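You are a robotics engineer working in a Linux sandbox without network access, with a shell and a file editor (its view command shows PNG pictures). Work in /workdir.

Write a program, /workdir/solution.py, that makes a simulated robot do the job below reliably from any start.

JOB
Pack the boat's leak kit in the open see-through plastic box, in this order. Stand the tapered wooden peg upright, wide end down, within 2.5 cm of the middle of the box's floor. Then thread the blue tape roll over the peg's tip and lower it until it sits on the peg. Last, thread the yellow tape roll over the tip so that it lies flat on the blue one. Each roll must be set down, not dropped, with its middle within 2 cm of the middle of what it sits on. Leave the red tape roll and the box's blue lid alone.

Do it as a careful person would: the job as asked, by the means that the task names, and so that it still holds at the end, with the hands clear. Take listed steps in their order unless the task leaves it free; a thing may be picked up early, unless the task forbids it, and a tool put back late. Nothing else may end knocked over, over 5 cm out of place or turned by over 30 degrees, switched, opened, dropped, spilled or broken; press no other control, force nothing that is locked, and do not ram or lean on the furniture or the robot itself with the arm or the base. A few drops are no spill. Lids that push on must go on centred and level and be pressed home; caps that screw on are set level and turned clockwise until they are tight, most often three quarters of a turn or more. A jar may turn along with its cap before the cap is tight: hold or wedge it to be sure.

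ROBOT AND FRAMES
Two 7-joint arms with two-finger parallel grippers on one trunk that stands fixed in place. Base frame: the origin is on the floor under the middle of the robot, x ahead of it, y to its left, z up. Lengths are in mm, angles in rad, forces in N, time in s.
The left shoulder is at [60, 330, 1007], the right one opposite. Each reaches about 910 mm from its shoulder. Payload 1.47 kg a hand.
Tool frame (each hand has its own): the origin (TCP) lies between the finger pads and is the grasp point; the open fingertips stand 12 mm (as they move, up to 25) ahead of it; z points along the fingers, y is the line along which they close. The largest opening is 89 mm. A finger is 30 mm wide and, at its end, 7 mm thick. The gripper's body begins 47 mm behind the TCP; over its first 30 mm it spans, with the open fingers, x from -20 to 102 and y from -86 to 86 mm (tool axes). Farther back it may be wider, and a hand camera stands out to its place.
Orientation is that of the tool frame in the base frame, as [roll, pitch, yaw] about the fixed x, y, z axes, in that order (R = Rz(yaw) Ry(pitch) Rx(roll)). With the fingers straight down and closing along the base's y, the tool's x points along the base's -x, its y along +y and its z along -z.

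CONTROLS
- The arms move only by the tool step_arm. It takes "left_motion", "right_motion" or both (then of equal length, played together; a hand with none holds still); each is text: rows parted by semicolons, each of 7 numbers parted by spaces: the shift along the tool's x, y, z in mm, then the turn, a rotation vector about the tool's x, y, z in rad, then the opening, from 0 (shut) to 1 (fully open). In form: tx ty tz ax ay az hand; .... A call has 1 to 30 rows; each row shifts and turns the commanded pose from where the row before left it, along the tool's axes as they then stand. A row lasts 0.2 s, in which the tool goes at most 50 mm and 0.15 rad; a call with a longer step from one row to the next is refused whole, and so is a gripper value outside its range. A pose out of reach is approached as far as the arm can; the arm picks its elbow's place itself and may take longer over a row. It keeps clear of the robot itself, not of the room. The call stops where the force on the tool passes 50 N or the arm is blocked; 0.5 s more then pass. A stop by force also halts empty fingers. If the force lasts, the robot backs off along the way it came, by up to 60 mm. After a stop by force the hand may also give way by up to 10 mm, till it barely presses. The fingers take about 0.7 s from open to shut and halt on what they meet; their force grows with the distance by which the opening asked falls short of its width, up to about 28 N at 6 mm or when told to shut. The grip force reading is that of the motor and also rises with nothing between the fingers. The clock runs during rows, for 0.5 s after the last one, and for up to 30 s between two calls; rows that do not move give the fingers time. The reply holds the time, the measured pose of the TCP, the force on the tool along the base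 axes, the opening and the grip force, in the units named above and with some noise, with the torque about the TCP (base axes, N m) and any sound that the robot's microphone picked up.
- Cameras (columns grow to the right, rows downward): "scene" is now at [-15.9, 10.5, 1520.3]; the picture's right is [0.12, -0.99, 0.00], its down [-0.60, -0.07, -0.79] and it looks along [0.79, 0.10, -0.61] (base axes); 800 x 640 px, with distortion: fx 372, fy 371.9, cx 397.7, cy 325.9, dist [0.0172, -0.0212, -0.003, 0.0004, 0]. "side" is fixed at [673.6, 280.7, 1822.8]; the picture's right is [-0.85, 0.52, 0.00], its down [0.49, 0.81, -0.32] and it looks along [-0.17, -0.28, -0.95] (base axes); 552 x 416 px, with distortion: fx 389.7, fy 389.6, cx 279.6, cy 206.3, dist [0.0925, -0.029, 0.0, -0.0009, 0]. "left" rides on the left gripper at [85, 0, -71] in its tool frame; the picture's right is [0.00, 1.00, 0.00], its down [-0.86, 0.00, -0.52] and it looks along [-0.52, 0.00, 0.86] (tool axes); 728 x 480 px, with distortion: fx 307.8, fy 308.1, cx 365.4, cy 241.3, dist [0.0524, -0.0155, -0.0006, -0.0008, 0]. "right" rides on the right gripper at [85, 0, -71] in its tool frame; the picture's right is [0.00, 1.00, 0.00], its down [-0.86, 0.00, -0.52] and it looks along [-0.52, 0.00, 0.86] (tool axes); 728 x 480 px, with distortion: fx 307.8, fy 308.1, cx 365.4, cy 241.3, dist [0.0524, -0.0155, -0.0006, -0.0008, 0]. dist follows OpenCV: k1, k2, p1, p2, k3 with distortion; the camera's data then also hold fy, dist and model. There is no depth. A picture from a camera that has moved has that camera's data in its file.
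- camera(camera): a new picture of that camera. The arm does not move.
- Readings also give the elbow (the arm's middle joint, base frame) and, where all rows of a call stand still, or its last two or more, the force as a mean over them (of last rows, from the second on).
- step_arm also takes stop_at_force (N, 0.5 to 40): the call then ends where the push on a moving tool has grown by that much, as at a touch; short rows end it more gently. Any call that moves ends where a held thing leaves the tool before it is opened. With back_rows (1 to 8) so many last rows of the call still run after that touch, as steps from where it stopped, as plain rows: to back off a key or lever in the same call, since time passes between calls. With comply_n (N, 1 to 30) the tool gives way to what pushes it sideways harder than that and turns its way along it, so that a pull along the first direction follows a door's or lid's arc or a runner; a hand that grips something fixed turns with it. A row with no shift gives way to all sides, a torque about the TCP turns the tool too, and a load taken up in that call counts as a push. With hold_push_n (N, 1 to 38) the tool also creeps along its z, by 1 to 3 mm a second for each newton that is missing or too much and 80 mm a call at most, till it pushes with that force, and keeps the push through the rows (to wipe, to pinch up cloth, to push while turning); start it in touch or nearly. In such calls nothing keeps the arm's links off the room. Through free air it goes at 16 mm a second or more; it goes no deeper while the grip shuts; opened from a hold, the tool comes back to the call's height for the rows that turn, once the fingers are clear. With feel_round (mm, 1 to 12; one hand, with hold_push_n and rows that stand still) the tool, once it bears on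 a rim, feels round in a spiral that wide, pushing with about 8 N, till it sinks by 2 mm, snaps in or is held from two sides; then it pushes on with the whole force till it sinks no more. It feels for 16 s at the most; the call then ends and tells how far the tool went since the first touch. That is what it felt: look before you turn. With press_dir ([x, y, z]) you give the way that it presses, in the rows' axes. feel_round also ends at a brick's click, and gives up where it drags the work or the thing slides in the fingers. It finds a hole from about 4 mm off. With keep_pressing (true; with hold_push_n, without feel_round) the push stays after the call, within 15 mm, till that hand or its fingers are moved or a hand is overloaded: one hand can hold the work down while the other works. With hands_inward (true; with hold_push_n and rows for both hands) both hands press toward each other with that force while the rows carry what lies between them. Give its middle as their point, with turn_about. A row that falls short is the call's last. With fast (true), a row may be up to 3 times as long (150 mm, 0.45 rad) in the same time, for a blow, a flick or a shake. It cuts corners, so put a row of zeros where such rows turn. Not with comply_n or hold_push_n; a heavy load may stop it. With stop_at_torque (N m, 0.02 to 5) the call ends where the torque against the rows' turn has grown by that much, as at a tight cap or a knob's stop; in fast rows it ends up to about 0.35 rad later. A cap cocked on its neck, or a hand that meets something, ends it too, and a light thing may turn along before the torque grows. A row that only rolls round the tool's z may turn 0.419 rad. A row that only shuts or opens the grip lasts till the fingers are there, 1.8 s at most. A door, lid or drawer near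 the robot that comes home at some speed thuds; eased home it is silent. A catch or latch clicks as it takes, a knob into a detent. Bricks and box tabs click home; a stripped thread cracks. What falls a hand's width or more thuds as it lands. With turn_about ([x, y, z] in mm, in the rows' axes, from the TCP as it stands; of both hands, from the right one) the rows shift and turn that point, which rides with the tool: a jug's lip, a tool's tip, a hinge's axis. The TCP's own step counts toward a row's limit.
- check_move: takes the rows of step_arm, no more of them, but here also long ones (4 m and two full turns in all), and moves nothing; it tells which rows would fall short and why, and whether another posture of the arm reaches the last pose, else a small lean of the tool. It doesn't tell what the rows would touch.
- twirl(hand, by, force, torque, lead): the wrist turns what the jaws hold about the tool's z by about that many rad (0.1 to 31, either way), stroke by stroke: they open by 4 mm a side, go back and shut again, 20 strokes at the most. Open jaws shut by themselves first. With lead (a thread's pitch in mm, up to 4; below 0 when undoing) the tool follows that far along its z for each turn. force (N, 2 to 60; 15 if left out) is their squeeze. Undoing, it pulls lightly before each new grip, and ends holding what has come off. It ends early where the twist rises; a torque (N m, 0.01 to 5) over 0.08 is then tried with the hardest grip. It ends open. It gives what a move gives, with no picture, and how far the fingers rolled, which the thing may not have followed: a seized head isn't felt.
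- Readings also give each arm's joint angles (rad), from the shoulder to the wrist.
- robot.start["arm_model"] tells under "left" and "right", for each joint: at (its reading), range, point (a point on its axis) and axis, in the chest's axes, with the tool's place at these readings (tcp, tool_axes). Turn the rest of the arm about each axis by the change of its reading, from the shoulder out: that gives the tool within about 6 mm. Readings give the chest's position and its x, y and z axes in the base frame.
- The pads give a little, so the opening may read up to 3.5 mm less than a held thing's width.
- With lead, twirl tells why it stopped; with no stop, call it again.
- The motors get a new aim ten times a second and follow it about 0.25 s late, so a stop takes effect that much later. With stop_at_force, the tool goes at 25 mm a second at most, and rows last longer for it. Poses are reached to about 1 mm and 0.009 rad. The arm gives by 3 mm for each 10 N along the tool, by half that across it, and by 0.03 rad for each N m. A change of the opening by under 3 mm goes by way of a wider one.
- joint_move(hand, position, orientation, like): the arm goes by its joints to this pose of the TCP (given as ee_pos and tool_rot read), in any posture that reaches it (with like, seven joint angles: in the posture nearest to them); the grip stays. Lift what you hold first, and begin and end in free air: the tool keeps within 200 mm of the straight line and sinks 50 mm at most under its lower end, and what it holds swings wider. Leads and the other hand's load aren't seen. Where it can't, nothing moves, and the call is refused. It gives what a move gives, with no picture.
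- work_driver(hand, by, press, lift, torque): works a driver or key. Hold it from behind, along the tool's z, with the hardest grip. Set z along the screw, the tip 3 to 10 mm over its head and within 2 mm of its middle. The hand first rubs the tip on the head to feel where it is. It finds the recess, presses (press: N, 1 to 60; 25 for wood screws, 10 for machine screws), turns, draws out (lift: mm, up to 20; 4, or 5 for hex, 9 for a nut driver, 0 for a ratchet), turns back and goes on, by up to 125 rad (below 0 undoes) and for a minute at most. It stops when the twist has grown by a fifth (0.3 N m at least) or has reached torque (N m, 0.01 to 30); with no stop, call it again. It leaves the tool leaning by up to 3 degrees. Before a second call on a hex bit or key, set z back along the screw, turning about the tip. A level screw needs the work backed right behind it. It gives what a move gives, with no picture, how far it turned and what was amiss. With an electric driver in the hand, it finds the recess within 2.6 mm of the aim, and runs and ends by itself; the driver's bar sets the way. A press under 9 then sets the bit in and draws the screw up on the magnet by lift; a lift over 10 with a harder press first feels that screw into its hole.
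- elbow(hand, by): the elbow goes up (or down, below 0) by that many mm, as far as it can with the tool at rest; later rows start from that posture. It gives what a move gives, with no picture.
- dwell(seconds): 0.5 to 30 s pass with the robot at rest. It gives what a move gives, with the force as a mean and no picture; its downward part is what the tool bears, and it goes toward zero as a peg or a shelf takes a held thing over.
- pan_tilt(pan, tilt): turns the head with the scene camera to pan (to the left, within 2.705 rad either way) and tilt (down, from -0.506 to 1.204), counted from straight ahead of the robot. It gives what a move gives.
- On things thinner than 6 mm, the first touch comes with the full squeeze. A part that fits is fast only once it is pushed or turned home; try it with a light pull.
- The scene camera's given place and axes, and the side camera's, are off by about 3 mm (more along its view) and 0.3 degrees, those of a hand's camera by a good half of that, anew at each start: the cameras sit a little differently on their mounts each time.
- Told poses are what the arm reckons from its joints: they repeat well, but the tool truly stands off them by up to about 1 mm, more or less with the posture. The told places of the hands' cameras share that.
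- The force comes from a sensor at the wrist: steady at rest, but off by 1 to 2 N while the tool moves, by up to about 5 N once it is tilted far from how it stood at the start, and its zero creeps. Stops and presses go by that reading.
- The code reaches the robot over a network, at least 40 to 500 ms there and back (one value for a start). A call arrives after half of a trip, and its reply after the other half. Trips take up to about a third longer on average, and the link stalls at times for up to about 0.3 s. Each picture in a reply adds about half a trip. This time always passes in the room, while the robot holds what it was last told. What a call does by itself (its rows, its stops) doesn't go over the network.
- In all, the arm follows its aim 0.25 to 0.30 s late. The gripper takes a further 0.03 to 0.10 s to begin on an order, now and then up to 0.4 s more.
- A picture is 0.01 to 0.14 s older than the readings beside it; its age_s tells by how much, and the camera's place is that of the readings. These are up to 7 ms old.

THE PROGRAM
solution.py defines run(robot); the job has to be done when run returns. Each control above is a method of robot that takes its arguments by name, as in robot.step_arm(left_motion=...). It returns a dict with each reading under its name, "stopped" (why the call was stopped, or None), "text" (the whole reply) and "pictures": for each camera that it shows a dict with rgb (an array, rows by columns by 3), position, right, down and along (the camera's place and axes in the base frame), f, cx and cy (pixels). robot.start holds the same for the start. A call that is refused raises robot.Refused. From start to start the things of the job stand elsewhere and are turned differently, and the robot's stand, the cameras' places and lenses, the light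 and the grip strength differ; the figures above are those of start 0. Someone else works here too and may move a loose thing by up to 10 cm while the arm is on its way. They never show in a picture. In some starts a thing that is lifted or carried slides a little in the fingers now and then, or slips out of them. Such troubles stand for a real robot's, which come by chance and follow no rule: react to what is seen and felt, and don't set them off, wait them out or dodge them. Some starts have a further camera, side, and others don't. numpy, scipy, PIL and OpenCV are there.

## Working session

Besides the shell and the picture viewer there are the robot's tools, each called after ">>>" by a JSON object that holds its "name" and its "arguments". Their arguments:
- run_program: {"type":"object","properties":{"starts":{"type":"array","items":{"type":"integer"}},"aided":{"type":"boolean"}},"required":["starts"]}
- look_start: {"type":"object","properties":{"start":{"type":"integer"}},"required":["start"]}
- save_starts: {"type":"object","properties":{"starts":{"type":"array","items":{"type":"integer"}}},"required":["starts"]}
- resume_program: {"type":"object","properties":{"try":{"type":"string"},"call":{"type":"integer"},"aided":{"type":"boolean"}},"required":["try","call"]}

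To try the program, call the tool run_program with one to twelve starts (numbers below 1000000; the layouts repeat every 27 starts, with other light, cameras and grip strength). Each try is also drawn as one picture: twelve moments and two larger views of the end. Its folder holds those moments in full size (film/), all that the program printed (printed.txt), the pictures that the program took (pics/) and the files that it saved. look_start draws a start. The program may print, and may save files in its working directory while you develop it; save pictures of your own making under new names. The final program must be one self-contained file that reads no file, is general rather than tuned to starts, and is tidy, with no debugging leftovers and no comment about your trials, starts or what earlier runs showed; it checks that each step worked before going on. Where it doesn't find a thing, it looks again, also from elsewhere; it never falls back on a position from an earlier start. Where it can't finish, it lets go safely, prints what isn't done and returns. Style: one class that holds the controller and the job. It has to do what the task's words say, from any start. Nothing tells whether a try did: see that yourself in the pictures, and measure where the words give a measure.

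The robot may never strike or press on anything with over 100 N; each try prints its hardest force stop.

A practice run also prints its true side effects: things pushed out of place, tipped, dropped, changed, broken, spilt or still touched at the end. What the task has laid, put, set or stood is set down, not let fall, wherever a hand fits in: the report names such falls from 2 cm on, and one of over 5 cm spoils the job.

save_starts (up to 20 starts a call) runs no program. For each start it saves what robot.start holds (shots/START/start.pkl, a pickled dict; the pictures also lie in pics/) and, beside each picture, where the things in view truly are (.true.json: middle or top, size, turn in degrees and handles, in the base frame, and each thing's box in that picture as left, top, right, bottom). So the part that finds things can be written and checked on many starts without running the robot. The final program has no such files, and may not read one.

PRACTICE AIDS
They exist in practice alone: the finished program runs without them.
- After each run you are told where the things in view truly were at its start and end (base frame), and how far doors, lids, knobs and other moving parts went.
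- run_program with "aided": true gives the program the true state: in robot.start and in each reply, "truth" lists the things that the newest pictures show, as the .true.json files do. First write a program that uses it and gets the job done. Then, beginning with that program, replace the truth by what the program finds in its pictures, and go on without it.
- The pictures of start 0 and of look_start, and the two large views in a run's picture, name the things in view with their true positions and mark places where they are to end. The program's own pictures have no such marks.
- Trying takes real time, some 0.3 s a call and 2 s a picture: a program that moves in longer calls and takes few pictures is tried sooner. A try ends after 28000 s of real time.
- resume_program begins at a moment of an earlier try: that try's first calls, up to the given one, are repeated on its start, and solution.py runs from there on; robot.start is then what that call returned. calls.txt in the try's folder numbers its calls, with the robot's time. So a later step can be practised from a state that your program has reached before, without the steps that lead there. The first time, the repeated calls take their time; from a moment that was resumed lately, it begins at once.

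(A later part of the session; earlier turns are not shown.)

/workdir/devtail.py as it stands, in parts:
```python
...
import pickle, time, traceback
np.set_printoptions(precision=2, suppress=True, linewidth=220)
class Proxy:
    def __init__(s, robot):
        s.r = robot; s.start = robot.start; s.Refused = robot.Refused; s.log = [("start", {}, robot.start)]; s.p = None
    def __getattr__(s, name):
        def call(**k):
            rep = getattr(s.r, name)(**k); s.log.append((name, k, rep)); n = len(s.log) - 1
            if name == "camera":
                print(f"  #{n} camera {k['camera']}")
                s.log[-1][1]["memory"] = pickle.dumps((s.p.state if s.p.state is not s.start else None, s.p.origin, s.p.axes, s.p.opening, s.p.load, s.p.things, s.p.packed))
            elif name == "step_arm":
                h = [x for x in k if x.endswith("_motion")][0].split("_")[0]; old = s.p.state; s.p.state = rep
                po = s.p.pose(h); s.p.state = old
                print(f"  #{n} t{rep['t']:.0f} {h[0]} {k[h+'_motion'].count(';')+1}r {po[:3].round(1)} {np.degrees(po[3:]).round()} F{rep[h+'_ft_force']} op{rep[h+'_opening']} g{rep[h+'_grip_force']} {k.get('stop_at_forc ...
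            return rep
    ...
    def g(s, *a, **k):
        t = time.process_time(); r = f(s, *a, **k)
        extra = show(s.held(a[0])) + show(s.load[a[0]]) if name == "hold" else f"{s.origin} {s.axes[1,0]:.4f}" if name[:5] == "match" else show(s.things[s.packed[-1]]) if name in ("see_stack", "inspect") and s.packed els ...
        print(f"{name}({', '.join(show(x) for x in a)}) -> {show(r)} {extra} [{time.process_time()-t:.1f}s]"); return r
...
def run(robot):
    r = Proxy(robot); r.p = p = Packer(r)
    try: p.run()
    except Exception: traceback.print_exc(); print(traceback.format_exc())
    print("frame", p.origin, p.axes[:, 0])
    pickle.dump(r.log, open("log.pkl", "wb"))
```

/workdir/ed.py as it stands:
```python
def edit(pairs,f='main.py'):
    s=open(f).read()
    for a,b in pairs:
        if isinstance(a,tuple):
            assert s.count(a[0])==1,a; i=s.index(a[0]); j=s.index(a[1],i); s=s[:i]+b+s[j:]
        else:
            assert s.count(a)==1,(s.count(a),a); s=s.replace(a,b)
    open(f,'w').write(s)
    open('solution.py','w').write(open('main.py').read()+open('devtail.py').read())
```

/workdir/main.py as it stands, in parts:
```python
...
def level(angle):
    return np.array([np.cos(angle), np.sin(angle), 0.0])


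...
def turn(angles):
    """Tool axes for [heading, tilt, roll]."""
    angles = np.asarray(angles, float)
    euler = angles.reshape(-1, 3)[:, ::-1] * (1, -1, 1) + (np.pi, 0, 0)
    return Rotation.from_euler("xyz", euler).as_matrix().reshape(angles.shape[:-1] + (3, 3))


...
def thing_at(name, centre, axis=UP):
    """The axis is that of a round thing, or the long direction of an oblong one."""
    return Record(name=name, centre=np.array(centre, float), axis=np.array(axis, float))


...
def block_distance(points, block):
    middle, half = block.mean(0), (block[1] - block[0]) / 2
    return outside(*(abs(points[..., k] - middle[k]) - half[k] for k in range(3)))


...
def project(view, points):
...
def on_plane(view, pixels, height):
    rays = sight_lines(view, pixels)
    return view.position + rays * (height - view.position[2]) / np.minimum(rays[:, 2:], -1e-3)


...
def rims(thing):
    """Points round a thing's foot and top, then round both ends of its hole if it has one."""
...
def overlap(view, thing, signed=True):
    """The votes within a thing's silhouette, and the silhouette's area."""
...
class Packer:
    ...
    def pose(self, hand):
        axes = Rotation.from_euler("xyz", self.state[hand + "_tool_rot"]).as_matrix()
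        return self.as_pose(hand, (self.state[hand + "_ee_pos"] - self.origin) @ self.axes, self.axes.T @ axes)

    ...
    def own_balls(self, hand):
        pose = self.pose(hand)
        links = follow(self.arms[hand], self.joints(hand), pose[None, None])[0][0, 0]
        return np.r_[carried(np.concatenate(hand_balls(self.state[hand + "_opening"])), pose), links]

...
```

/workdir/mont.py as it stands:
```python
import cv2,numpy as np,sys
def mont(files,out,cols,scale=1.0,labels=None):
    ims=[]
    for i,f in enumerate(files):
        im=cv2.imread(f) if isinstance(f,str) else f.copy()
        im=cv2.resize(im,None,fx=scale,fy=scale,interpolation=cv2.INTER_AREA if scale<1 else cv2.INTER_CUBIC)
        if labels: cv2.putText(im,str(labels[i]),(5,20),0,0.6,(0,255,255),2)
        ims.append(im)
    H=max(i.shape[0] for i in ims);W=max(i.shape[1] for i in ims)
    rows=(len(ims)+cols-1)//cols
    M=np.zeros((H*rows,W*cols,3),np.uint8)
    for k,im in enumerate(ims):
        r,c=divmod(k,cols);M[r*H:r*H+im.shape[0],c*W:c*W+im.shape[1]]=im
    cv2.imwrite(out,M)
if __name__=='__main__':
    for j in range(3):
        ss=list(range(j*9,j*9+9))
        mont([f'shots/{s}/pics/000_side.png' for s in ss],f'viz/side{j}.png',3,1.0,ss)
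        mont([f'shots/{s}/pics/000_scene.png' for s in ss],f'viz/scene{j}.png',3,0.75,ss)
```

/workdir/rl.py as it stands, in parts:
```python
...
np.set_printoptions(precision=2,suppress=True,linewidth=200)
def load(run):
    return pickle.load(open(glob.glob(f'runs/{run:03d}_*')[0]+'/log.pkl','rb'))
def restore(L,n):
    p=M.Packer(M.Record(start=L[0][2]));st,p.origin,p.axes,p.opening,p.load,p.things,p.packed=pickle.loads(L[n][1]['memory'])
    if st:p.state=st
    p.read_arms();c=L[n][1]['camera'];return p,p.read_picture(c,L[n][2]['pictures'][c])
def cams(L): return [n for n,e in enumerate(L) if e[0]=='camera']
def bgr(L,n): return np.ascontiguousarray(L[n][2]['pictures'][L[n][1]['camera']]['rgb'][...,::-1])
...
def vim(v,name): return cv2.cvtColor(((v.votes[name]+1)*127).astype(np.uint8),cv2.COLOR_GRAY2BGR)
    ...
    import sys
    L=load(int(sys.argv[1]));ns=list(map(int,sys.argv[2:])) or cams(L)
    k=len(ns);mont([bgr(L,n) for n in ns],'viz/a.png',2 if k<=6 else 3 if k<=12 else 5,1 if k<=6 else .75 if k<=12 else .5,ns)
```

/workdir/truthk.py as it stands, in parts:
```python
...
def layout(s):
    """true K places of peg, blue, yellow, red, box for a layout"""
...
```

```bash
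cd /workdir && python - <<'EOF'
from ed import edit
edit([("np.set_printoptions(precision=2, suppress=True, linewidth=220)\n",'''np.set_printoptions(precision=2, suppress=True, linewidth=220)
import builtins
TRACE = []
def print(*a):
    line = " ".join(map(str, a)); TRACE.append(line)
    if line.startswith(("Trying", "Stopping", "Not done", "Traceback")) and line not in TRACE[:-1]: builtins.print(line[:1500 if line.startswith("Trace") else 120])
'''),('''    pickle.dump(r.log''','''    open("trace.txt", "w").write("\\n".join(TRACE))
    pickle.dump(r.log'''),("{rep['stopped'] or ''}","{(rep['stopped'] or '')[:70]}")],'devtail.py')
edit([('''def load(run):
    return pickle.load(open(glob.glob(f'runs/{run:03d}_*')[0]+'/log.pkl','rb'))''','''def load(run,s='*'):
    return pickle.load(open(glob.glob(f'runs/{run:03d}_start{s}')[0]+'/log.pkl','rb'))'''),("L=load(int(sys.argv[1]));ns=list(map(int,sys.argv[2:]))","L=load(int(sys.argv[1]),sys.argv[2]);ns=list(map(int,sys.argv[3:]))")],'rl.py')
EOF
sed -n '/^plan(blue/,/^inspect(blue/p' runs/008_start15/printed.txt | grep -v -e 'lid)' -e 'red)' -e 'yellow)' -e '^route.*array' -e '^detect.*None' | cut -c1-200 | head -75; grep -B12 -A8 Trying runs/008_start8/printed.txt | grep -e peg -e '#' | cut -c1-130
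```

```text
plan(blue) -> <plan left [102.07 288.55  29.18  -2.62  -0.52  -0.  ] <blue [ 60. 440.   9.] [0. 0. 1.] m0.00 p0.00>>  [5.6s]
route(left, [ 71.76 271.05  89.8   -2.62  -0.52  -0.  ]) -> [[  6.35 147.91 147.26  -0.41   0.33   0.  ] [-21.77 196.57 140.    -1.31   0.     0.  ] [ -6.4  232.15 140.    -1.96  -0.24   0.  ] [ 71.76
  #30 t81 l 30r [ -7.8 229.5 139.6] [-110.  -13.    0.] F[-0.1, 0.7, 0.1] op70.1 g0.2   
  #31 t84 l 11r [ 71.3 271.5  89.6] [-150.  -30.    0.] F[0.3, 0.5, 0.1] op70.1 g0.0   
  #32 camera left
detect(<>, box) -> <box [126.3 934.4  34. ] [-0.17 -0.99  0.  ] m0.25 p0.80>  [0.1s]
detect(<>, blue) -> <blue [106.7 295.2   9. ] [0. 0. 1.] m0.81 p0.98>  [0.0s]
route(left, [ 57.84 254.13  67.64   0.7    0.96  -0.  ]) -> [[ 11.02 273.15  90.77  -1.64  -0.15   0.  ] [ -1.03 262.49  99.3   -0.96   0.2    0.  ] [ 11.47 264.53  91.6    0.26   0.73   0.  ] [ 57.84
  #33 t92 l 30r [  2.5 263.   96.8] [-35.  20.  -0.] F[0.4, 0.4, 0.1] op70.1 g0.0   
  #34 t97 l 20r [ 57.5 253.8  68. ] [40. 55. -0.] F[0.7, 1.3, 0.0] op70.1 g0.0   
  #35 camera left
detect(<>, blue) -> <blue [108. 294.   9.] [0. 0. 1.] m0.86 p0.98>  [0.0s]
  #36 t100 l 5r [ 72.3 263.8  56.4] [40. 55.  0.] F[0.0, 0.7, 0.4] op70.1 g0.0 6.0  
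  #37 t102 l 13r [ 79.1 268.2  53.1] [41. 55. -1.] F[0.7, 0.9, 0.2] op70.1 g0.0 6.0 stopped in row 5 (left hand): the force on the tool changed by as much as was asked; the commanded pose now lies on 
  #38 t103 l 3r [ 58.9 252.8  68. ] [40. 55.  0.] F[1.0, 0.7, -0.2] op70.1 g0.1   
Trying again: the fingers met something on the way to the blue
plan(blue) -> <plan left [102.91 289.69  27.49   0.7    0.96  -0.  ] None>  [1.8s]
  #39 t106 l 2r [ 59.  252.9  67.9] [40. 55.  0.] F[1.1, 0.8, 0.1] op70.1 g0.1   
  #40 camera left
detect(<>, blue) -> <blue [107.9 293.8   9. ] [0. 0. 1.] m0.85 p0.98>  [0.0s]
  #41 t108 l 4r [ 63.6 255.9  64.3] [40. 55. -0.] F[0.8, 1.3, -0.2] op70.1 g0.0 6.0 stopped in row 3 (left hand): the force on the tool changed by as much as was asked; the commanded pose now lies on 
  #42 t109 l 2r [ 58.2 252.7  67.3] [40. 55.  0.] F[0.7, 0.9, -0.2] op70.1 g0.2   
Trying again: the fingers met something on the way to the blue
plan(blue) -> <plan left [102.68 289.4   27.49   0.7    0.96  -0.  ] None>  [1.5s]
  #43 t112 l 2r [ 58.1 252.6  67.5] [40. 55. -0.] F[0.6, 0.7, -0.1] op70.1 g0.0   
  #44 camera left
detect(<>, blue) -> <blue [107.8 293.5   9. ] [0. 0. 1.] m0.85 p0.98>  [0.0s]
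  #45 t115 l 5r [ 71.9 262.7  56.9] [40. 55.  0.] F[0.5, 0.9, 0.2] op70.1 g0.0 6.0  
  #46 t116 l 13r [ 78.1 268.7  52.3] [41. 55. -1.] F[0.2, 0.9, 1.5] op70.3 g0.1 6.0 stopped in row 5 (left hand): the force on the tool changed by as much as was asked; the commanded pose now lies on 
  #47 t118 l 3r [ 58.7 251.4  65.6] [39. 55.  1.] F[0.9, 0.9, 0.1] op70.1 g0.1   
Trying again: the fingers met something on the way to the blue
plan(blue) -> <plan left [102.68 289.21  27.49   0.7    0.96  -0.  ] None>  [1.8s]
  #48 t121 l 2r [ 58.1 252.5  68.3] [40. 55.  0.] F[0.3, 1.2, -0.1] op70.1 g0.1   
  #49 camera left
detect(<>, blue) -> <blue [107.7 293.6   9. ] [0. 0. 1.] m0.85 p0.98>  [0.0s]
  #50 t123 l 5r [ 71.4 263.2  56. ] [40. 55.  0.] F[0.3, 1.1, 0.3] op70.1 g0.2 6.0  
  #51 t125 l 13r [ 80.  269.4  51. ] [41. 55. -2.] F[0.9, 1.9, 3.0] op70.1 g0.0 6.0 stopped in row 6 (left hand): the force on the tool changed by as much as was asked; the commanded pose now lies on 
  #52 t127 l 4r [ 57.5 251.3  65.9] [39. 55.  2.] F[0.7, 0.9, -0.2] op70.1 g0.0   
Trying again: the fingers met something on the way to the blue
plan(blue) -> <plan left [102.58 289.25  27.49   0.7    0.96  -0.  ] None>  [1.9s]
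  #53 t130 l 2r [ 58.2 252.6  67.5] [40. 55.  0.] F[0.4, 0.9, 0.1] op70.1 g0.1   
  #54 camera left
detect(<>, blue) -> <blue [108.1 293.6   9. ] [0. 0. 1.] m0.85 p0.98>  [0.0s]
  #55 t132 l 5r [ 72.  263.3  56.2] [40. 55.  0.] F[0.9, 0.5, 0.1] op70.1 g0.0 6.0  
  #56 t136 l 13r [102.7 289.7  28.1] [41. 55. -0.] F[0.3, 0.9, 0.2] op70.1 g0.1 6.0  
  #57 camera left
  #58 t138 l 3r [102.5 289.4  28.5] [41. 55. -0.] F[0.8, 1.2, 2.3] op52.3 g27.9   
hold(left, <blue [107.6 294.    9. ] [0. 0. 1.] m0.89 p0.91>) -> None <blue [107.6 294.    9. ] [ 0. -0.  1.] m0.00 p0.00><blue [-12.1  -0.3  16.7] [ 0.82  0.   -0.57] m0.00 p0.00> [0.0s]
  #59 t139 l 3r [103.2 289.8  46.9] [40. 55.  0.] F[0.4, 0.6, 0.1] op52.3 g27.5   
  #60 camera scene
detect(<>, box) -> <box [ 65.6 103.   34. ] [0.16 0.99 0.  ] m0.45 p0.96>  [0.1s]
placing(left, <blue [ 82. 105.  51.] [0. 0. 1.] m0.00 p0.00>, 53.0) -> [ 76.64 109.22  70.5   -0.7    0.96  -0.  ]  [0.0s]
route(left, [ 19.04 157.26 128.5   -0.7    0.96  -0.  ]) -> [[ 55.   256.69  55.98   0.19   0.96  -0.  ] [ 55.   222.52  95.48  -0.31   0.96  -0.  ] [ 69.22 190.4  114.78  -0.38   0.96  -0.  ] [ 19.04
  #61 t145 l 19r [ 19.2 157.  128. ] [-39.  55.  -1.] F[0.0, 1.0, 0.2] op52.3 g28.5   
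  #62 camera left
hold(left, <blue [ 24.2 150.4 106.7] [0.01 0.   1.  ] m0.76 p0.85>) -> None <blue [ 24.2 150.4 106.7] [0.01 0.   1.  ] m0.00 p0.00><blue [-12.9   1.7  18.9] [ 0.82  0.   -0.57] m0.00 p0.00> [0.0s]
detect(<>, box) -> <box [70.7 92.7 34. ] [-0.13 -0.99  0.  ] m0.48 p0.79>  [0.1s]
see_stack(<>) -> True <peg [71.3 94.4 41.5] [0. 0. 1.] m0.66 p0.73> [0.0s]
placing(left, <blue [71.3 94.4 51. ] [0. 0. 1.] m0.00 p0.00>, 53.0) -> [63.59 97.55 72.31 -0.17  0.96 -0.  ]  [0.0s]
route(left, [ 63.59  97.55 125.31  -0.17   0.96  -0.  ]) -> [[ 48.63 142.15 140.    -0.61   0.96  -0.01] [ 53.37 127.28 140.    -0.43   0.96  -0.01] [ 78.14 112.42 140.    -0.3    0.96  -0.01] [ 63.59
  #63 t149 l 12r [ 63.5  97.3 126.6] [-10.  56.  -0.] F[0.4, 0.8, 0.2] op52.3 g27.4   
  #64 camera left
hold(left, <blue [ 70.9  94.8 104.1] [-0.01  0.    1.  ] m0.69 p0.78>) -> None <blue [ 70.9  94.8 104.1] [-0.01  0.    1.  ] m0.00 p0.00><blue [-14.3   1.1  19. ] [ 0.82  0.   -0.57] m0.00 p0.00> [0.0
  #65 t151 l 3r [ 64.1  96.4 120.3] [-10.  55.   0.] F[0.3, 0.8, 0.2] op52.3 g27.9 3.5  
  #66 t155 l 16r [63.8 96.4 80.6] [-10.  55.  -0.] F[0.4, 0.7, 0.0] op52.3 g27.4 3.5  
  #67 t159 l 24r [64.8 96.3 71.1] [-10.  55.  -0.] F[0.5, 0.9, 1.6] op52.3 g27.9 3.5 stopped in row 18 (left hand): the force on the tool changed by as much as was asked; the commanded pose now lies o
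lower(left, [64.18 96.83 73.54 -0.17  0.96 -0.  ]) -> -2.4369643880133793  [0.0s]
  #69 t161 l 3r [64.8 96.2 71.1] [-10.  55.  -0.] F[0.7, 0.7, 0.7] op70.1 g0.1   
  #70 t163 l 6r [ 65.3  96.7 126.8] [-10.  55.  -0.] F[0.2, 0.4, 0.6] op70.1 g0.0   
  #71 camera left
detect(<>, box) -> <box [70.2 94.1 34. ] [0.12 0.99 0.  ] m0.41 p0.85>  [0.1s]
inspect(blue, <>) -> None <blue [71.7 93.5 48.1] [ 0. -0.  1.] m0.80 p0.83> [0.1s]
  #38 t96 r 3r [210.  541.4  28.8] [-0. 30. -0.] F[0.2, -0.6, 2.1] op50.8 g28.0   
  #39 t98 r 4r [210.4 541.   47.3] [ 0. 30. -0.] F[0.2, -0.3, -0.7] op50.8 g27.4   
  #40 camera scene
  #41 t104 r 23r [ 39.4 168.7 127.4] [20. 30. -0.] F[0.3, -0.3, -0.5] op50.8 g27.1   
  #42 camera right
see_stack(<>) -> False <peg [ 72.7 182.3  41.5] [0. 0. 1.] m0.77 p0.82> [0.0s]
Trying again: the peg is no longer where it was
  #43 camera right
  #44 t111 r 24r [197.2 556.8  56.6] [20. 30. -0.] F[0.2, -0.2, -0.4] op50.8 g27.0   
  #45 camera right
  #46 t113 r 3r [195.5 556.2  46.2] [20. 30. -0.] F[0.1, -0.3, -0.4] op50.8 g27.5   
```

```bash
cd /workdir && python - <<'EOF'
from rl import *
ims=[]
def crop(L,n,hand,balls=True):
    p,v=restore(L,n);im=bgr(L,n);po=p.pose(hand);c=M.project(v,po[:3]-M.turn(po[3:])[:,2]*80);k=4
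    A=np.array([[k,0,300-k*c[0]],[0,k,300-k*c[1]]]);im=cv2.warpAffine(im,A,(600,600),flags=cv2.INTER_CUBIC);im=(255*(im/255)**.6).astype(np.uint8)
    for b in p.own_balls(hand)[24:] if balls else []:
        q=M.project(v,b[:3])@A[:,:2]+A[:,2];cv2.circle(im,tuple(q.astype(int)),int(k*b[3]*v.focal[0]/((b[:3]-v.position)@v.axes[:,2])),(0,255,0),1)
    return im
L=load(8,15)
for n in cams(L):
    print(n,[(t['centre'],t['yaw'],t['tilt']) for t in L[n][2]['truth'] if t['name'] in('food box','softwood bung')])
for n in(37,41,46,51):print(L[n][2]['text'][:600],L[n][2]['left_wrist_torque'])
ims+=[crop(L,60,'left',0),crop(L,4,'left'),crop(L,4,'left',0)]
L=load(8,21);ims+=[crop(L,5,'right',0)]
L=load(8,8);ims+=[crop(L,4,'left',0),crop(L,4,'left')]
mont(ims,'viz/a.png',3,.8)
EOF
ls runs/008_start15/film
```

```text
4 [([769.0, 269.0, 947.0], 22.0, 0), ([645.0, -140.0, 944.0], -90.0, 0)]
6 [([769.0, 269.0, 947.0], 22.0, 0), ([645.0, -140.0, 944.0], -90.0, 0)]
9 [([769.0, 269.0, 947.0], 22.0, 0), ([645.0, -140.0, 944.0], -90.0, 0)]
11 [([769.0, 269.0, 947.0], 22.0, 0), ([645.0, -140.0, 944.0], -90.0, 0)]
14 [([769.0, 269.0, 947.0], 22.0, 0), ([645.0, -140.0, 944.0], -90.0, 0)]
17 [([769.0, 268.0, 967.0], 22.0, 1), ([645.0, -140.0, 944.0], -90.0, 0)]
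19 [([643.0, -139.0, 1045.0], 42.0, 1), ([645.0, -140.0, 944.0], -90.0, 0)]
21 [([644.0, -142.0, 1043.0], 42.0, 0), ([645.0, -140.0, 944.0], -90.0, 0)]
29 [([645.0, -141.0, 951.0], 42.0, 0), ([645.0, -140.0, 944.0], -90.0, 0)]
32 [([645.0, -141.0, 951.0], 42.0, 0), ([645.0, -140.0, 944.0], -90.0, 0)]
35 [([645.0, -141.0, 951.0], 42.0, 0), ([645.0, -140.0, 944.0], -90.0, 0)]
40 [([646.0, -142.0, 951.0], 40.0, 0), ([645.0, -141.0, 944.0], -92.0, 0)]
44 [([646.0, -142.0, 951.0], 40.0, 0), ([645.0, -141.0, 944.0], -92.0, 0)]
49 [([641.0, -146.0, 951.0], 38.0, 0), ([640.0, -146.0, 944.0], -94.0, 0)]
54 [([636.0, -148.0, 951.0], 35.0, 0), ([635.0, -148.0, 944.0], -97.0, 0)]
57 [([635.0, -147.0, 951.0], 34.0, 0), ([634.0, -147.0, 944.0], -98.0, 0)]
60 [([635.0, -147.0, 951.0], 34.0, 0), ([634.0, -147.0, 944.0], -98.0, 0)]
62 [([635.0, -151.0, 951.0], 34.0, 0), ([634.0, -150.0, 944.0], -98.0, 0)]
64 [([635.0, -151.0, 951.0], 34.0, 0), ([634.0, -150.0, 944.0], -98.0, 0)]
71 [([635.0, -152.0, 951.0], 35.0, 0), ([634.0, -150.0, 944.0], -98.0, 0)]
73 [([635.0, -152.0, 951.0], 35.0, 0), ([634.0, -150.0, 944.0], -98.0, 0)]
75 [([635.0, -152.0, 951.0], 35.0, 0), ([634.0, -150.0, 944.0], -98.0, 0)]
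78 [([635.0, -152.0, 951.0], 35.0, 0), ([634.0, -150.0, 944.0], -98.0, 0)]
81 [([635.0, -152.0, 951.0], 35.0, 0), ([634.0, -150.0, 944.0], -98.0, 0)]
83 [([635.0, -152.0, 951.0], 35.0, 0), ([634.0, -150.0, 944.0], -98.0, 0)]
85 [([635.0, -152.0, 951.0], 35.0, 0), ([634.0, -150.0, 944.0], -98.0, 0)]
92 [([635.0, -152.0, 951.0], 35.0, 0), ([634.0, -150.0, 944.0], -98.0, 0)]
t: 101.7
left_ee_pos: [642.1, 20.8, 963.1]
left_tool_rot: [3.121, -0.96, 0.716]
left_ft_force: [0.7, 0.9, 0.2]
left_wrist_torque: [-0.09, 0.04, 0.07]
left_opening: 70.1
left_grip_force: 0.0
left_joint angles: [0.728, 0.579, 0.044, 1.491, -1.082, 1.215, 1.958]
left_elbow: [211.0, 192.1, 1223.1]
right_ee_pos: [374.0, -275.5, 1136.3]
right_tool_rot: [-3.136, -0.005, 0.176]
right_ft_force: [0.0, 0.0, -0.2]
right_wrist_torque: [-0.01, 0.02, 0.0]
right_opening: 88.8
right_grip_force: 0.1
right_joint angles: [-0.223, -0.534, 0.265, 2.028, 0.14, 1.628, -0.162]
right_elbow: [-39.8, -293.0, 1285.0]
left [-0.09, 0.04, 0.07]
t: 108.2
left_ee_pos: [626.6, 8.5, 974.3]
left_tool_rot: [3.136, -0.962, 0.704]
left_ft_force: [0.8, 1.3, -0.2]
left_wrist_torque: [-0.11, 0.03, 0.02]
left_opening: 70.1
left_grip_force: 0.0
left_joint angles: [0.757, 0.564, 0.054, 1.484, -1.066, 1.262, 1.948]
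left_elbow: [203.9, 189.9, 1227.2]
right_ee_pos: [374.0, -275.5, 1136.3]
right_tool_rot: [-3.136, -0.005, 0.176]
right_ft_force: [-0.1, 0.1, -0.3]
right_wrist_torque: [-0.02, 0.0, -0.01]
right_opening: 88.8
right_grip_force: 0.1
right_joint angles: [-0.223, -0.534, 0.265, 2.028, 0.14, 1.628, -0.162]
right_elbow: [-39.8, -293.0, 1285.0]
l [-0.11, 0.03, 0.02]
t: 116.4
left_ee_pos: [641.1, 21.3, 962.3]
left_tool_rot: [3.124, -0.953, 0.709]
left_ft_force: [0.2, 0.9, 1.5]
left_wrist_torque: [-0.19, -0.02, 0.01]
left_opening: 70.3
left_grip_force: 0.1
left_joint angles: [0.728, 0.574, 0.04, 1.499, -1.077, 1.206, 1.953]
left_elbow: [210.1, 193.0, 1224.1]
right_ee_pos: [374.0, -275.4, 1136.4]
right_tool_rot: [-3.136, -0.005, 0.176]
right_ft_force: [0.0, -0.1, -0.1]
right_wrist_torque: [0.01, 0.02, 0.0]
right_opening: 88.8
right_grip_force: 0.0
right_joint angles: [-0.223, -0.534, 0.265, 2.028, 0.14, 1.628, -0.162]
right_elbow: [-39.8, -293.0, 1285.0]
lef [-0.19, -0.02, 0.01]
t: 125.2
left_ee_pos: [643.0, 22.0, 961.0]
left_tool_rot: [3.115, -0.958, 0.711]
left_ft_force: [0.9, 1.9, 3.0]
left_wrist_torque: [-0.33, 0.04, 0.07]
left_opening: 70.1
left_grip_force: 0.0
left_joint angles: [0.731, 0.576, 0.033, 1.503, -1.082, 1.196, 1.96]
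left_elbow: [210.2, 192.9, 1224.0]
right_ee_pos: [374.0, -275.4, 1136.4]
right_tool_rot: [-3.136, -0.005, 0.176]
right_ft_force: [0.1, 0.4, 0.0]
right_wrist_torque: [-0.05, 0.02, -0.01]
right_opening: 88.8
right_grip_force: 0.2
right_joint angles: [-0.223, -0.534, 0.265, 2.028, 0.14, 1.628, -0.162]
right_elbow: [-39.8, -293.0, 1285.0]
lef [-0.33, 0.04, 0.07]
00_0s.png
01_15s.png
02_31s.png
03_41s.png
04_64s.png
05_93s.png
06_112s.png
07_130s.png
08_149s.png
09_170s.png
10_191s.png
11_207s.pngTraceback (most recent call last):
  File "<stdin>", line 15, in <module>
  File "<stdin>", line 7, in crop
cv2.error: OpenCV(4.12.0) /io/opencv/modules/imgproc/src/drawing.cpp:1912: error: (-215:Assertion failed) radius >= 0 && thickness <= MAX_THICKNESS && 0 <= shift && shift <= XY_SHIFT in function 'circle'
```

View /workdir/viz/a.png

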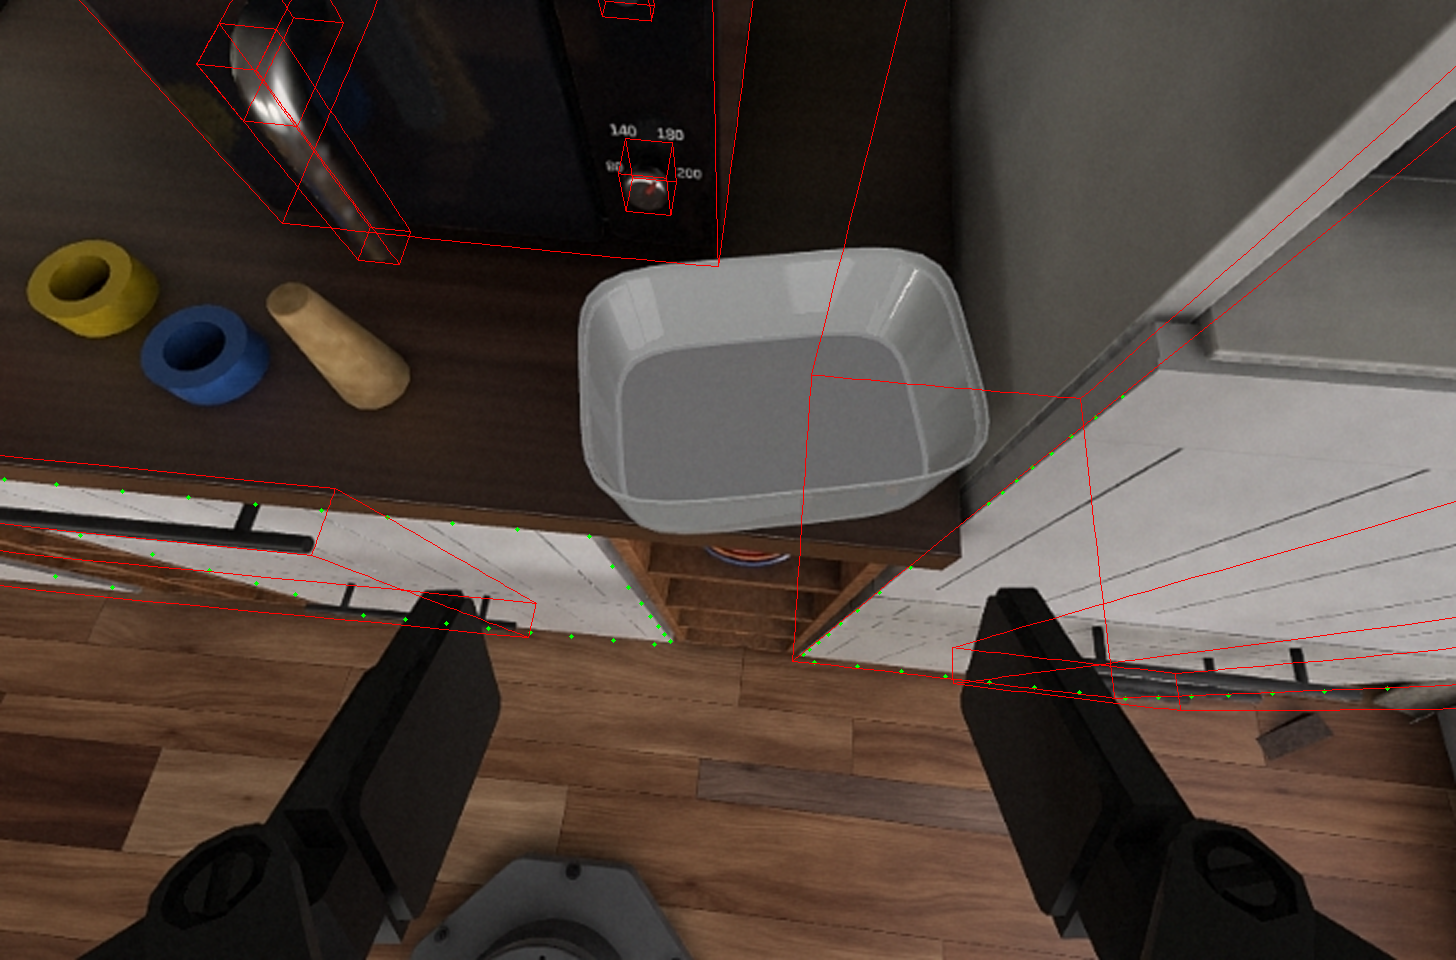

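```bash
cd /workdir && python - <<'EOF'
from rl import *
ims=[]
for s,n in((8,42),(18,6),(21,7)):
    L=load(8,s);p,v=restore(L,n);ims+=[bgr(L,n),vim(v,'peg')]
mont(ims,'viz/a.png',2,.8)
EOF
for f in f1 f2 f3 f4; do echo $f $(grep -c ' OK ' $f.txt) $(grep -c ' FAIL ' $f.txt); done; cat f1.txt f2.txt | uniq | grep -v '^[0-9]* OK\|^>>.* OK ' | cut -c1-200 | awk '!s[$0]++' | head -50
```

```text
f1 27 0
f2 44 1
f3 2 5
f4
   SHORT [-1.58  1.45  4.37  1.38 -0.01  1.41]
   SHORT [-0.48  0.77  3.33  0.03 -1.48  0.33]
   SHORT [-0.23  0.46  2.93  0.24 -1.25  0.24]
   SHORT [-0.53 -0.07 -2.54 -0.02  1.62  0.13]
   SHORT [-0.57  1.11 -3.87 -1.77  2.58  0.69]
   SHORT [-1.46  1.57 -1.25  0.22  2.2   0.97]
   SHORT [ 0.76  1.08 -4.96 -2.68  1.55  0.36]
   SHORT [-1.19  1.78  1.29  0.65  0.95  1.28]
   SHORT [-0.27  0.45  3.26  0.1  -0.81  0.32]
Trying again: the hand has no room to set the yellow down
   SHORT [ -0.45   2.43 -11.8   -2.94   7.57   1.14]
   SHORT [-0.18  0.02  3.02  0.89 -1.03  0.52]
   SHORT [-0.93 -3.36  3.98 -1.21 -0.29 -1.23]
   SHORT [-0.81  0.79 -2.13 -1.18  1.98  0.75]
   SHORT [-0.6   1.41 -3.25  0.27  2.58  0.8 ]
   SHORT [ 0.88  0.38  2.22 -0.14 -2.04 -0.32]
>> move 4 yellow [194. 563.   9.] [0. 0. 1.]    SHORT [-0.57  1.11 -3.87 -1.77  2.58  0.69]
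>> move 5 yellow [299. 530.   9.] [0. 0. 1.]    SHORT [-1.46  1.57 -1.25  0.22  2.2   0.97]
   SHORT [ 2.18  4.21 -7.06  0.08  9.28  2.35]
>> move 7 yellow [195. 507.   9.] [0. 0. 1.]    SHORT [ 1.95  1.52  3.96 -1.38 -2.68 -1.19]
>> move 10 yellow [342. 567.   9.] [0. 0. 1.]    SHORT [-0.27  0.45  3.26  0.1  -0.81  0.32]
>> move 13 yellow [180. 524.   9.] [0. 0. 1.]    SHORT [ -0.45   2.43 -11.8   -2.94   7.57   1.14]
>> move 19 blue [ 88. 421.   9.] [0. 0. 1.]    SHORT [-0.81  0.79 -2.13 -1.18  1.98  0.75]
>> move 25 blue [ 90. 403.   9.] [0. 0. 1.]    SHORT [ 1.09 -0.32  1.95 -1.23 -2.01 -0.93]
>> move 31 blue [109. 487.   9.] [0. 0. 1.]    SHORT [-0.57  1.11 -3.87 -1.77  2.58  0.69]
>> move 32 yellow [201. 524.   9.] [0. 0. 1.]    SHORT [-1.46  1.57 -1.25  0.22  2.2   0.97]
   SHORT [-1.24  3.33 -6.71  0.24  5.17  2.39]
>> move 37 peg [129. 221.  38.] [0. 0. 1.]    SHORT [-4.22 -8.13 -0.68 -1.57  6.45 -3.79]
>> move 40 blue [130. 301.   9.] [0. 0. 1.] Trying again: no hand has room to take the blue to the box
Trying again: no hand has room to take the blue to the box
Not done: seat the blue roll on the peg
Not done: lay the yellow roll on the blue one
13 FAIL cpu 91 sim 51 calls 20 pics 9 R pick peg h90 t30 put [ 80. 108.  41.] h-0 t30;
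>> move 44 yellow [237. 640.   9.] [0. 0. 1.]    SHORT [ -1.58   6.64 -12.78   2.78  10.34   4.19]grep: f4.txt: No such file or directory
grep: f4.txt: No such file or directory
```

View /workdir/viz/a.png

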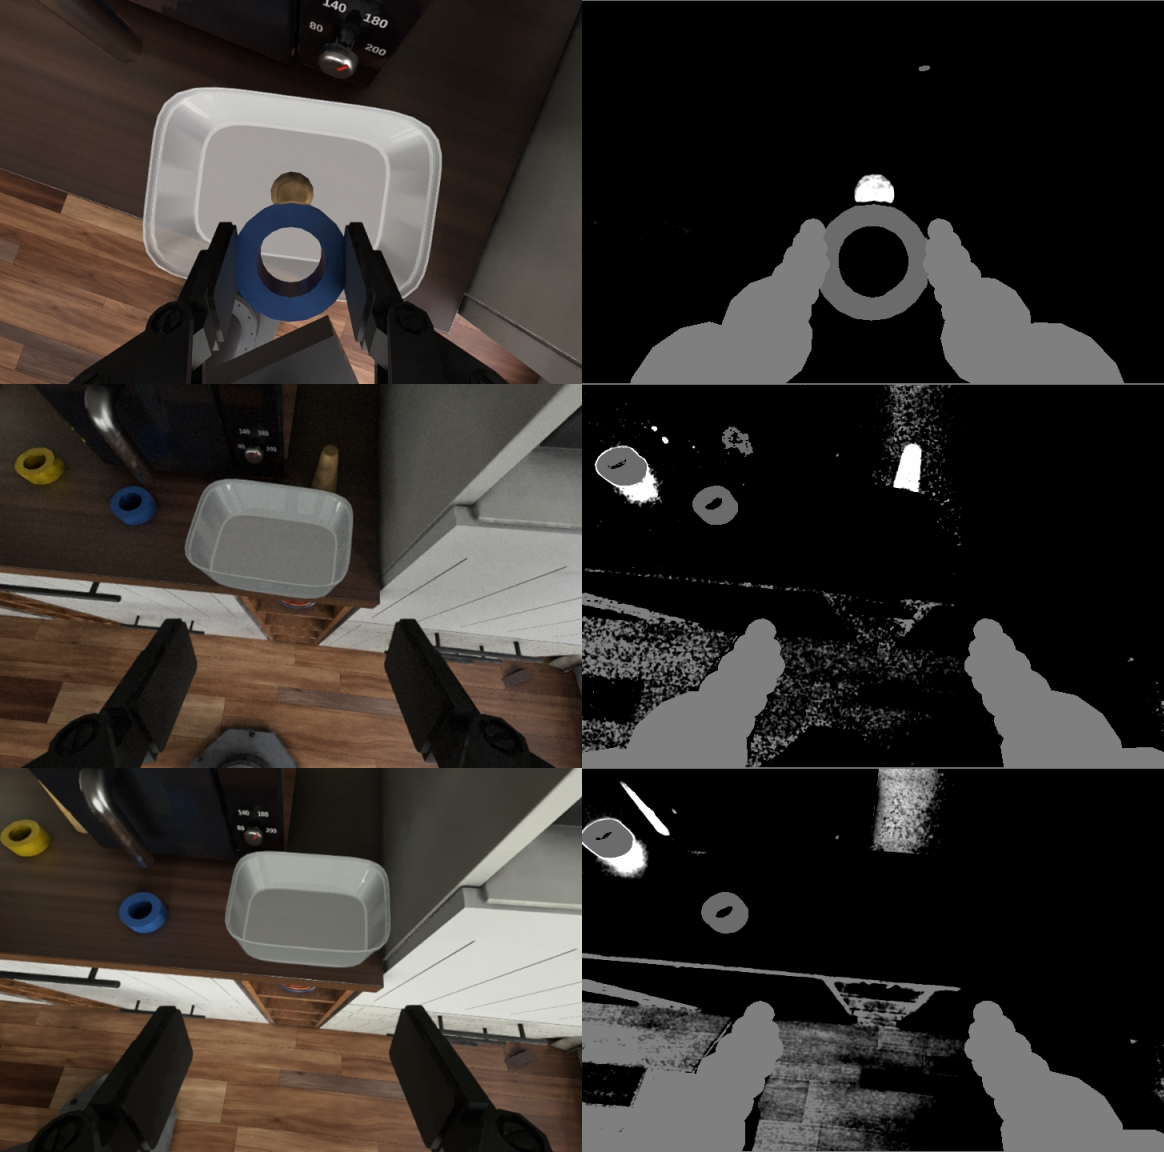

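```bash
cd /workdir && pkill -f stress.py; sleep 1; pkill -f stress.py; python - <<'EOF'
from ed import edit
edit([
(('def enclosed(','def overlap('),'''def enclosed(sums, polygon):
    """The sum of the votes in a convex polygon, from their running sums along the rows, and its area."""
    polygon = polygon.reshape(-1, 2)
    top = polygon[:, 1].argmin()
    x, y = np.concatenate([polygon[top:], polygon[:top + 1]]).T
    bottom = y.argmax()
    height = y[bottom] - y[0]
    rows = y[0] + height * (np.arange(64) + 0.5) / 64
    ends = np.sort([np.interp(rows, y[side], x[side]) for side in (np.s_[:bottom + 1], np.s_[:bottom - 1:-1])], 0)
    before, through = map_coordinates(sums, ([rows, rows], ends - 0.5), order=1, mode="nearest")
    return np.array([np.mean(through - before), np.mean(ends[1] - ends[0])]) * height


'''),
("    bottom = y.argmax()\n","    bottom = max(y.argmax(), 1)\n"),
])
EOF
cat > data.py <<'EOF'
from rl import *
from truthk import *
def true_things(rep,s,p,prev):
    """true things in the program's frame; rolls are told apart by continuity"""
    out={}
    for t in rep.get('truth',[]):
        if 'centre' not in t:continue
        c=(np.array(t['centre'])-p.origin)@p.axes
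        if t['name']=='softwood bung':n='peg'
        elif t['name']=='food box':n='box'
        elif t['name']=='lid':n='lid'
        elif t['name'].startswith('insul'):
            n=[k for k in('blue','yellow','red') if k not in out];red=np.linalg.norm(c-(65,598,9))<15
            rolls=[u for u in rep['truth'] if u['name'].startswith('insul') and np.linalg.norm((np.array(u['centre'])-p.origin)@p.axes-(65,598,9))>=15]
            if red:n='red'
            elif len(rolls)==2:n=n[0]
            else:
                held=[l.name for l in p.load.values() if l and l.name!='peg'];n=held[0] if held else min(('blue','yellow'),key=lambda k:np.linalg.norm(prev[k]-c))
        else:continue
        out[n]=M.thing_at(n,c+(0,0,.5*(n=='peg')),M.level(np.radians(t['yaw']))@p.axes if n in M.OBLONG else M.UP);out[n].tilt=t['tilt'];prev[n]=c
    return out
def frames(pattern='runs/*',first=5):
    for d in sorted(glob.glob(pattern)):
        if int(d[5:8])<first or not glob.glob(d+'/log.pkl'):continue
        s=int(d.split('start')[1]);L=pickle.load(open(d+'/log.pkl','rb'));prev=layout(s)
        for n in cams(L)[:32]:
            if 'truth' not in L[n][2]:continue
            p,v=restore(L,n);yield d[5:],n,L,p,v,true_things(L[n][2],s,p,prev)
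def mask(v,t):
    m=np.zeros(v.rgb.shape[:2],np.uint8);r=M.rims(t)
    if ((r-v.position)@v.axes[:,2]).min()<10:return m
    r=np.clip(M.project(v,r),-3000,3000).astype(np.float32);cv2.fillConvexPoly(m,cv2.convexHull(r[:2].reshape(-1,2)).round().astype(np.int32),1)
    if len(r)>2:cv2.fillConvexPoly(m,r[3].round().astype(np.int32),2)
    return m
if __name__=='__main__':
    rng=np.random.default_rng(0);D=[]
    for d,n,L,p,v,T in frames():
        im=cv2.GaussianBlur(v.rgb.astype(np.float32),(0,0),.9);ms={k:mask(v,t) for k,t in T.items()};hid=v.votes['box']==0
        anym=cv2.dilate(np.max([m for m in ms.values()]+[hid.astype(np.uint8)],0),np.ones((13,13)))>0
        ys,xs=np.nonzero(~anym);k=rng.choice(len(ys),6000);px=np.c_[xs[k],ys[k]];g=M.on_plane(v,px,0)
        ok=(g[:,0]>5)&(g[:,0]<420)&(g[:,1]>5)&(g[:,1]<900);line=np.linspace(v.position,g,40);ok&=np.min([M.block_distance(line,B).min(0) for B in M.FIXTURES],0)>0
        D.append((d,n,v.close,'bg',im[px[ok,1],px[ok,0]],g[ok]))
        for k,m in ms.items():
            m=(m==1)&~(hid if k!='box' else False)
            for o in ms:
                if o!=k and o!='box':m&=ms[o]==0
            m=cv2.erode(m.astype(np.uint8),np.ones((7,7)))>0
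            if m.sum()>20:D.append((d,n,v.close,k,im[m][rng.choice(m.sum(),300)],None))
    pickle.dump(D,open('pix.pkl','wb'))
EOF
time python data.py; cat > plot.py <<'EOF'
import pickle,numpy as np,cv2,sys
D=pickle.load(open('pix.pkl','rb'));off=float(sys.argv[1])
col={'bg':(90,90,90),'box':(0,160,0),'lid':(255,200,0),'blue':(255,0,0),'red':(0,0,255),'yellow':(0,200,220),'peg':(200,0,200)}
im=np.full((900,1500,3),255,np.uint8)
for k,c in col.items():
    X=np.log(np.concatenate([d[4] for d in D if d[3]==k and d[2]])+off);w=X[:,0]-X[:,1];g=X[:,1]-X[:,2]
    im[np.clip(600-g*450,0,899).astype(int),np.clip(250+w*450,0,749).astype(int)]=c
    if k in('bg','peg','yellow'):im[np.clip(600-(g-.5*w)*450,0,899).astype(int),np.clip(800+(X[:,1]-3)*250,750,1499).astype(int)]=c
for v in np.arange(-.6,1.31,.2):
    cv2.putText(im,f'{v:.1f}',(0,int(605-v*450)),0,.4,0);im[int(600-v*450),::6]=0
    if -.5<v<1.1:cv2.putText(im,f'{v:.1f}',(int(240+v*450),890),0,.4,0);im[::6,int(250+v*450)]=0
for v in np.arange(3,5.6,.5):cv2.putText(im,f'{v:.1f}',(int(790+(v-3)*250),890),0,.4,0);im[::6,int(800+(v-3)*250)]=0
cv2.imwrite('viz/a.png',im)
EOF
python plot.py 25
```

```text
/workdir/data.py:44: DeprecationWarning: Bitwise inversion '~' on bool is deprecated and will be removed in Python 3.16. This returns the bitwise inversion of the underlying int object and is usually not what you expect from negating a bool. Use the 'not' operator for boolean negation or ~int(x) if you really want the bitwise inversion of the underlying int.
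  m=(m==1)&~(hid if k!='box' else False)

real	0m19.459s
user	0m22.499s
sys	0m0.480s
```

View /workdir/viz/a.png

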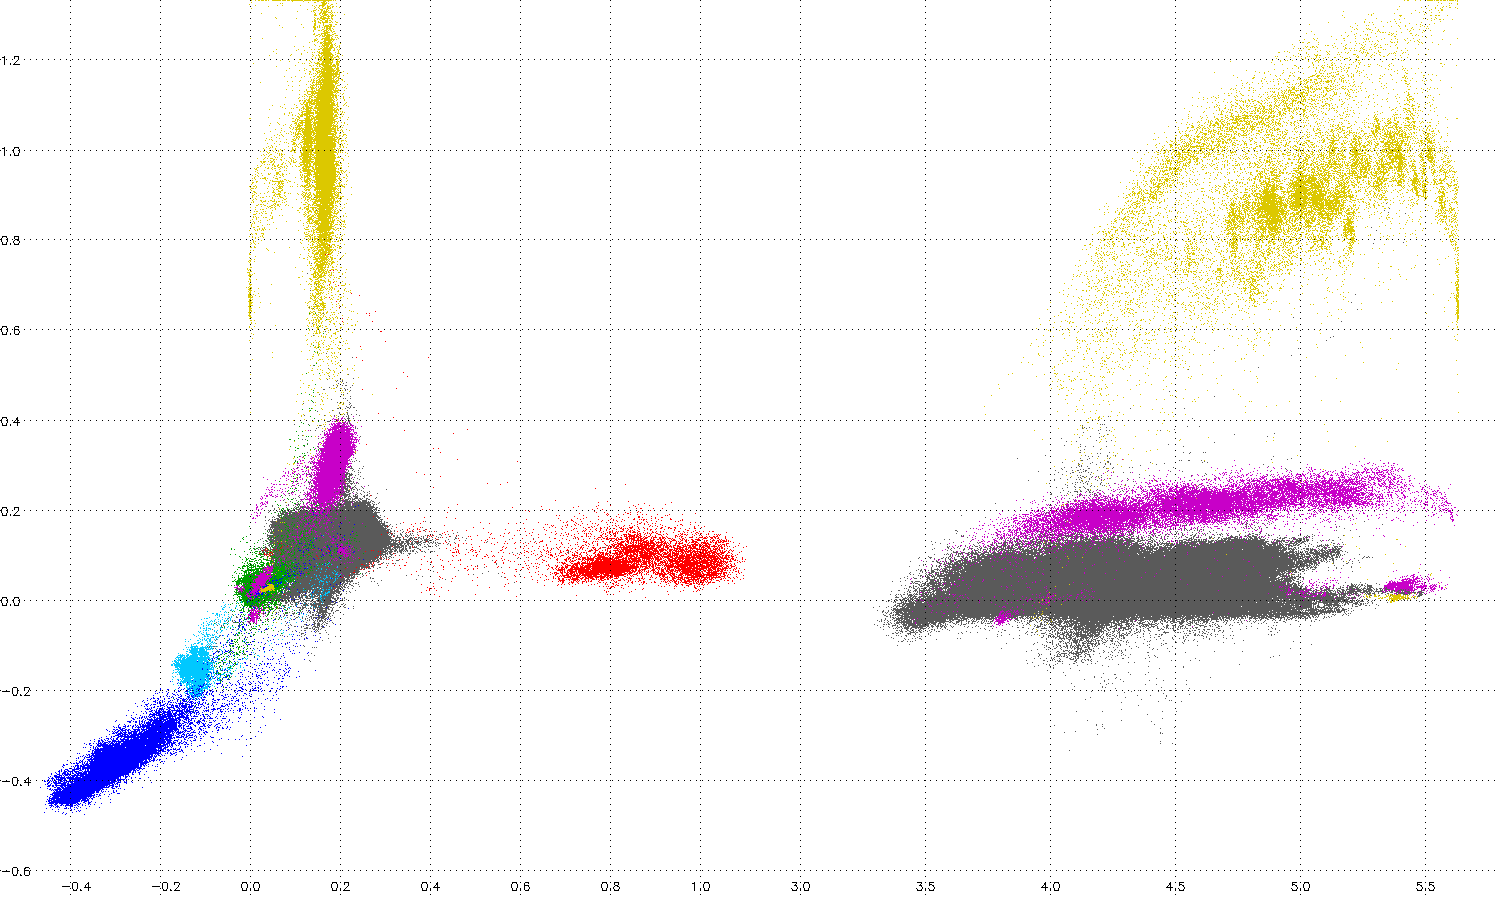

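```bash
cd /workdir && sed -i 's/~(hid if k!=.box. else False)/~(hid\&(k!="box"))/' data.py; python - <<'EOF'
import pickle,numpy as np,collections,cv2
np.set_printoptions(precision=2,suppress=True,linewidth=200)
D=pickle.load(open('pix.pkl','rb'))
G=collections.defaultdict(list)
for d in D:
    if d[2]:G[d[0],d[3]].append(d[4])
for r in sorted({k[0] for k in G}):
    out=r
    for k in('peg','bg','box'):
        X=np.log(np.concatenate(G[r,k])+25);w=X[:,0]-X[:,1];g=X[:,1]-X[:,2];out+=f' | {k} g{np.percentile(g,[10,50,99])} w{np.median(w):.2f} L{np.percentile(X[:,1],[5,50])}'
    print(out)
for c in('scene','side','left','right'):
    o=[]
    for s in range(40):
        X=np.log(cv2.GaussianBlur(pickle.load(open(f'shots/{s}/start.pkl','rb'))['pictures'][c]['rgb'].astype(np.float32),(0,0),1).reshape(-1,3)+25);w=X[:,0]-X[:,1];g=X[:,1]-X[:,2]
        m=(abs(w)<.1)&(abs(g)<.12)&(X[:,1]>4.4)&(X[:,1]<5.5);o.append([np.median(w[m]),np.median(g[m])])
    print(c,np.percentile(o,[0,10,50,90,100],axis=0).T.round(3).tolist())
EOF
```

```text
005_start7 | peg g[0.24 0.28 0.36] w0.18 L[3.9  4.25] | bg g[0.07 0.09 0.17] w0.17 L[3.67 4.07] | box g[-0.    0.01  0.12] w0.01 L[3.66 4.99]
006_start7 | peg g[0.25 0.3  0.36] w0.19 L[3.93 4.52] | bg g[0.08 0.1  0.16] w0.18 L[3.65 4.15] | box g[-0.    0.01  0.06] w0.01 L[3.52 4.97]
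007_start7 | peg g[0.26 0.3  0.36] w0.19 L[4.05 4.5 ] | bg g[0.08 0.1  0.16] w0.17 L[3.65 4.12] | box g[-0.    0.01  0.17] w0.00 L[3.5  4.92]
008_start0 | peg g[0.29 0.34 0.4 ] w0.19 L[4.31 4.91] | bg g[0.11 0.14 0.19] w0.18 L[4.01 4.46] | box g[0.03 0.04 0.24] w0.01 L[3.83 5.27]
008_start10 | peg g[0.04 0.28 0.36] w0.17 L[4.22 5.04] | bg g[0.1  0.14 0.2 ] w0.19 L[3.93 4.46] | box g[-0.    0.01  0.17] w0.01 L[3.89 5.36]
008_start15 | peg g[0.26 0.31 0.39] w0.18 L[4.36 4.8 ] | bg g[0.09 0.12 0.18] w0.19 L[4.05 4.53] | box g[-0.    0.02  0.13] w0.01 L[3.82 5.32]
008_start18 | peg g[0.03 0.29 0.36] w0.16 L[4.2  4.52] | bg g[0.09 0.12 0.22] w0.14 L[3.55 4.03] | box g[0.01 0.02 0.04] w-0.01 L[4.83 4.9 ]
008_start21 | peg g[-0.04 -0.03  0.28] w0.01 L[3.79 3.82] | bg g[0.12 0.14 0.25] w0.16 L[3.78 4.13] | box g[0.04 0.04 0.05] w-0.01 L[4.84 4.93]
008_start8 | peg g[0.24 0.3  0.37] w0.20 L[4.06 4.62] | bg g[0.07 0.1  0.15] w0.17 L[3.77 4.27] | box g[0.01 0.01 0.19] w0.02 L[3.66 5.15]
scene [[-0.058, -0.02, 0.007, 0.037, 0.046], [-0.061, -0.016, 0.013, 0.049, 0.075]]
side [[-0.033, -0.012, 0.013, 0.048, 0.072], [-0.034, 0.001, 0.024, 0.054, 0.089]]
left [[-0.06, -0.03, 0.009, 0.031, 0.067], [-0.064, -0.023, 0.014, 0.044, 0.061]]
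right [[-0.035, -0.022, 0.014, 0.034, 0.063], [-0.053, -0.018, 0.017, 0.04, 0.078]]
```

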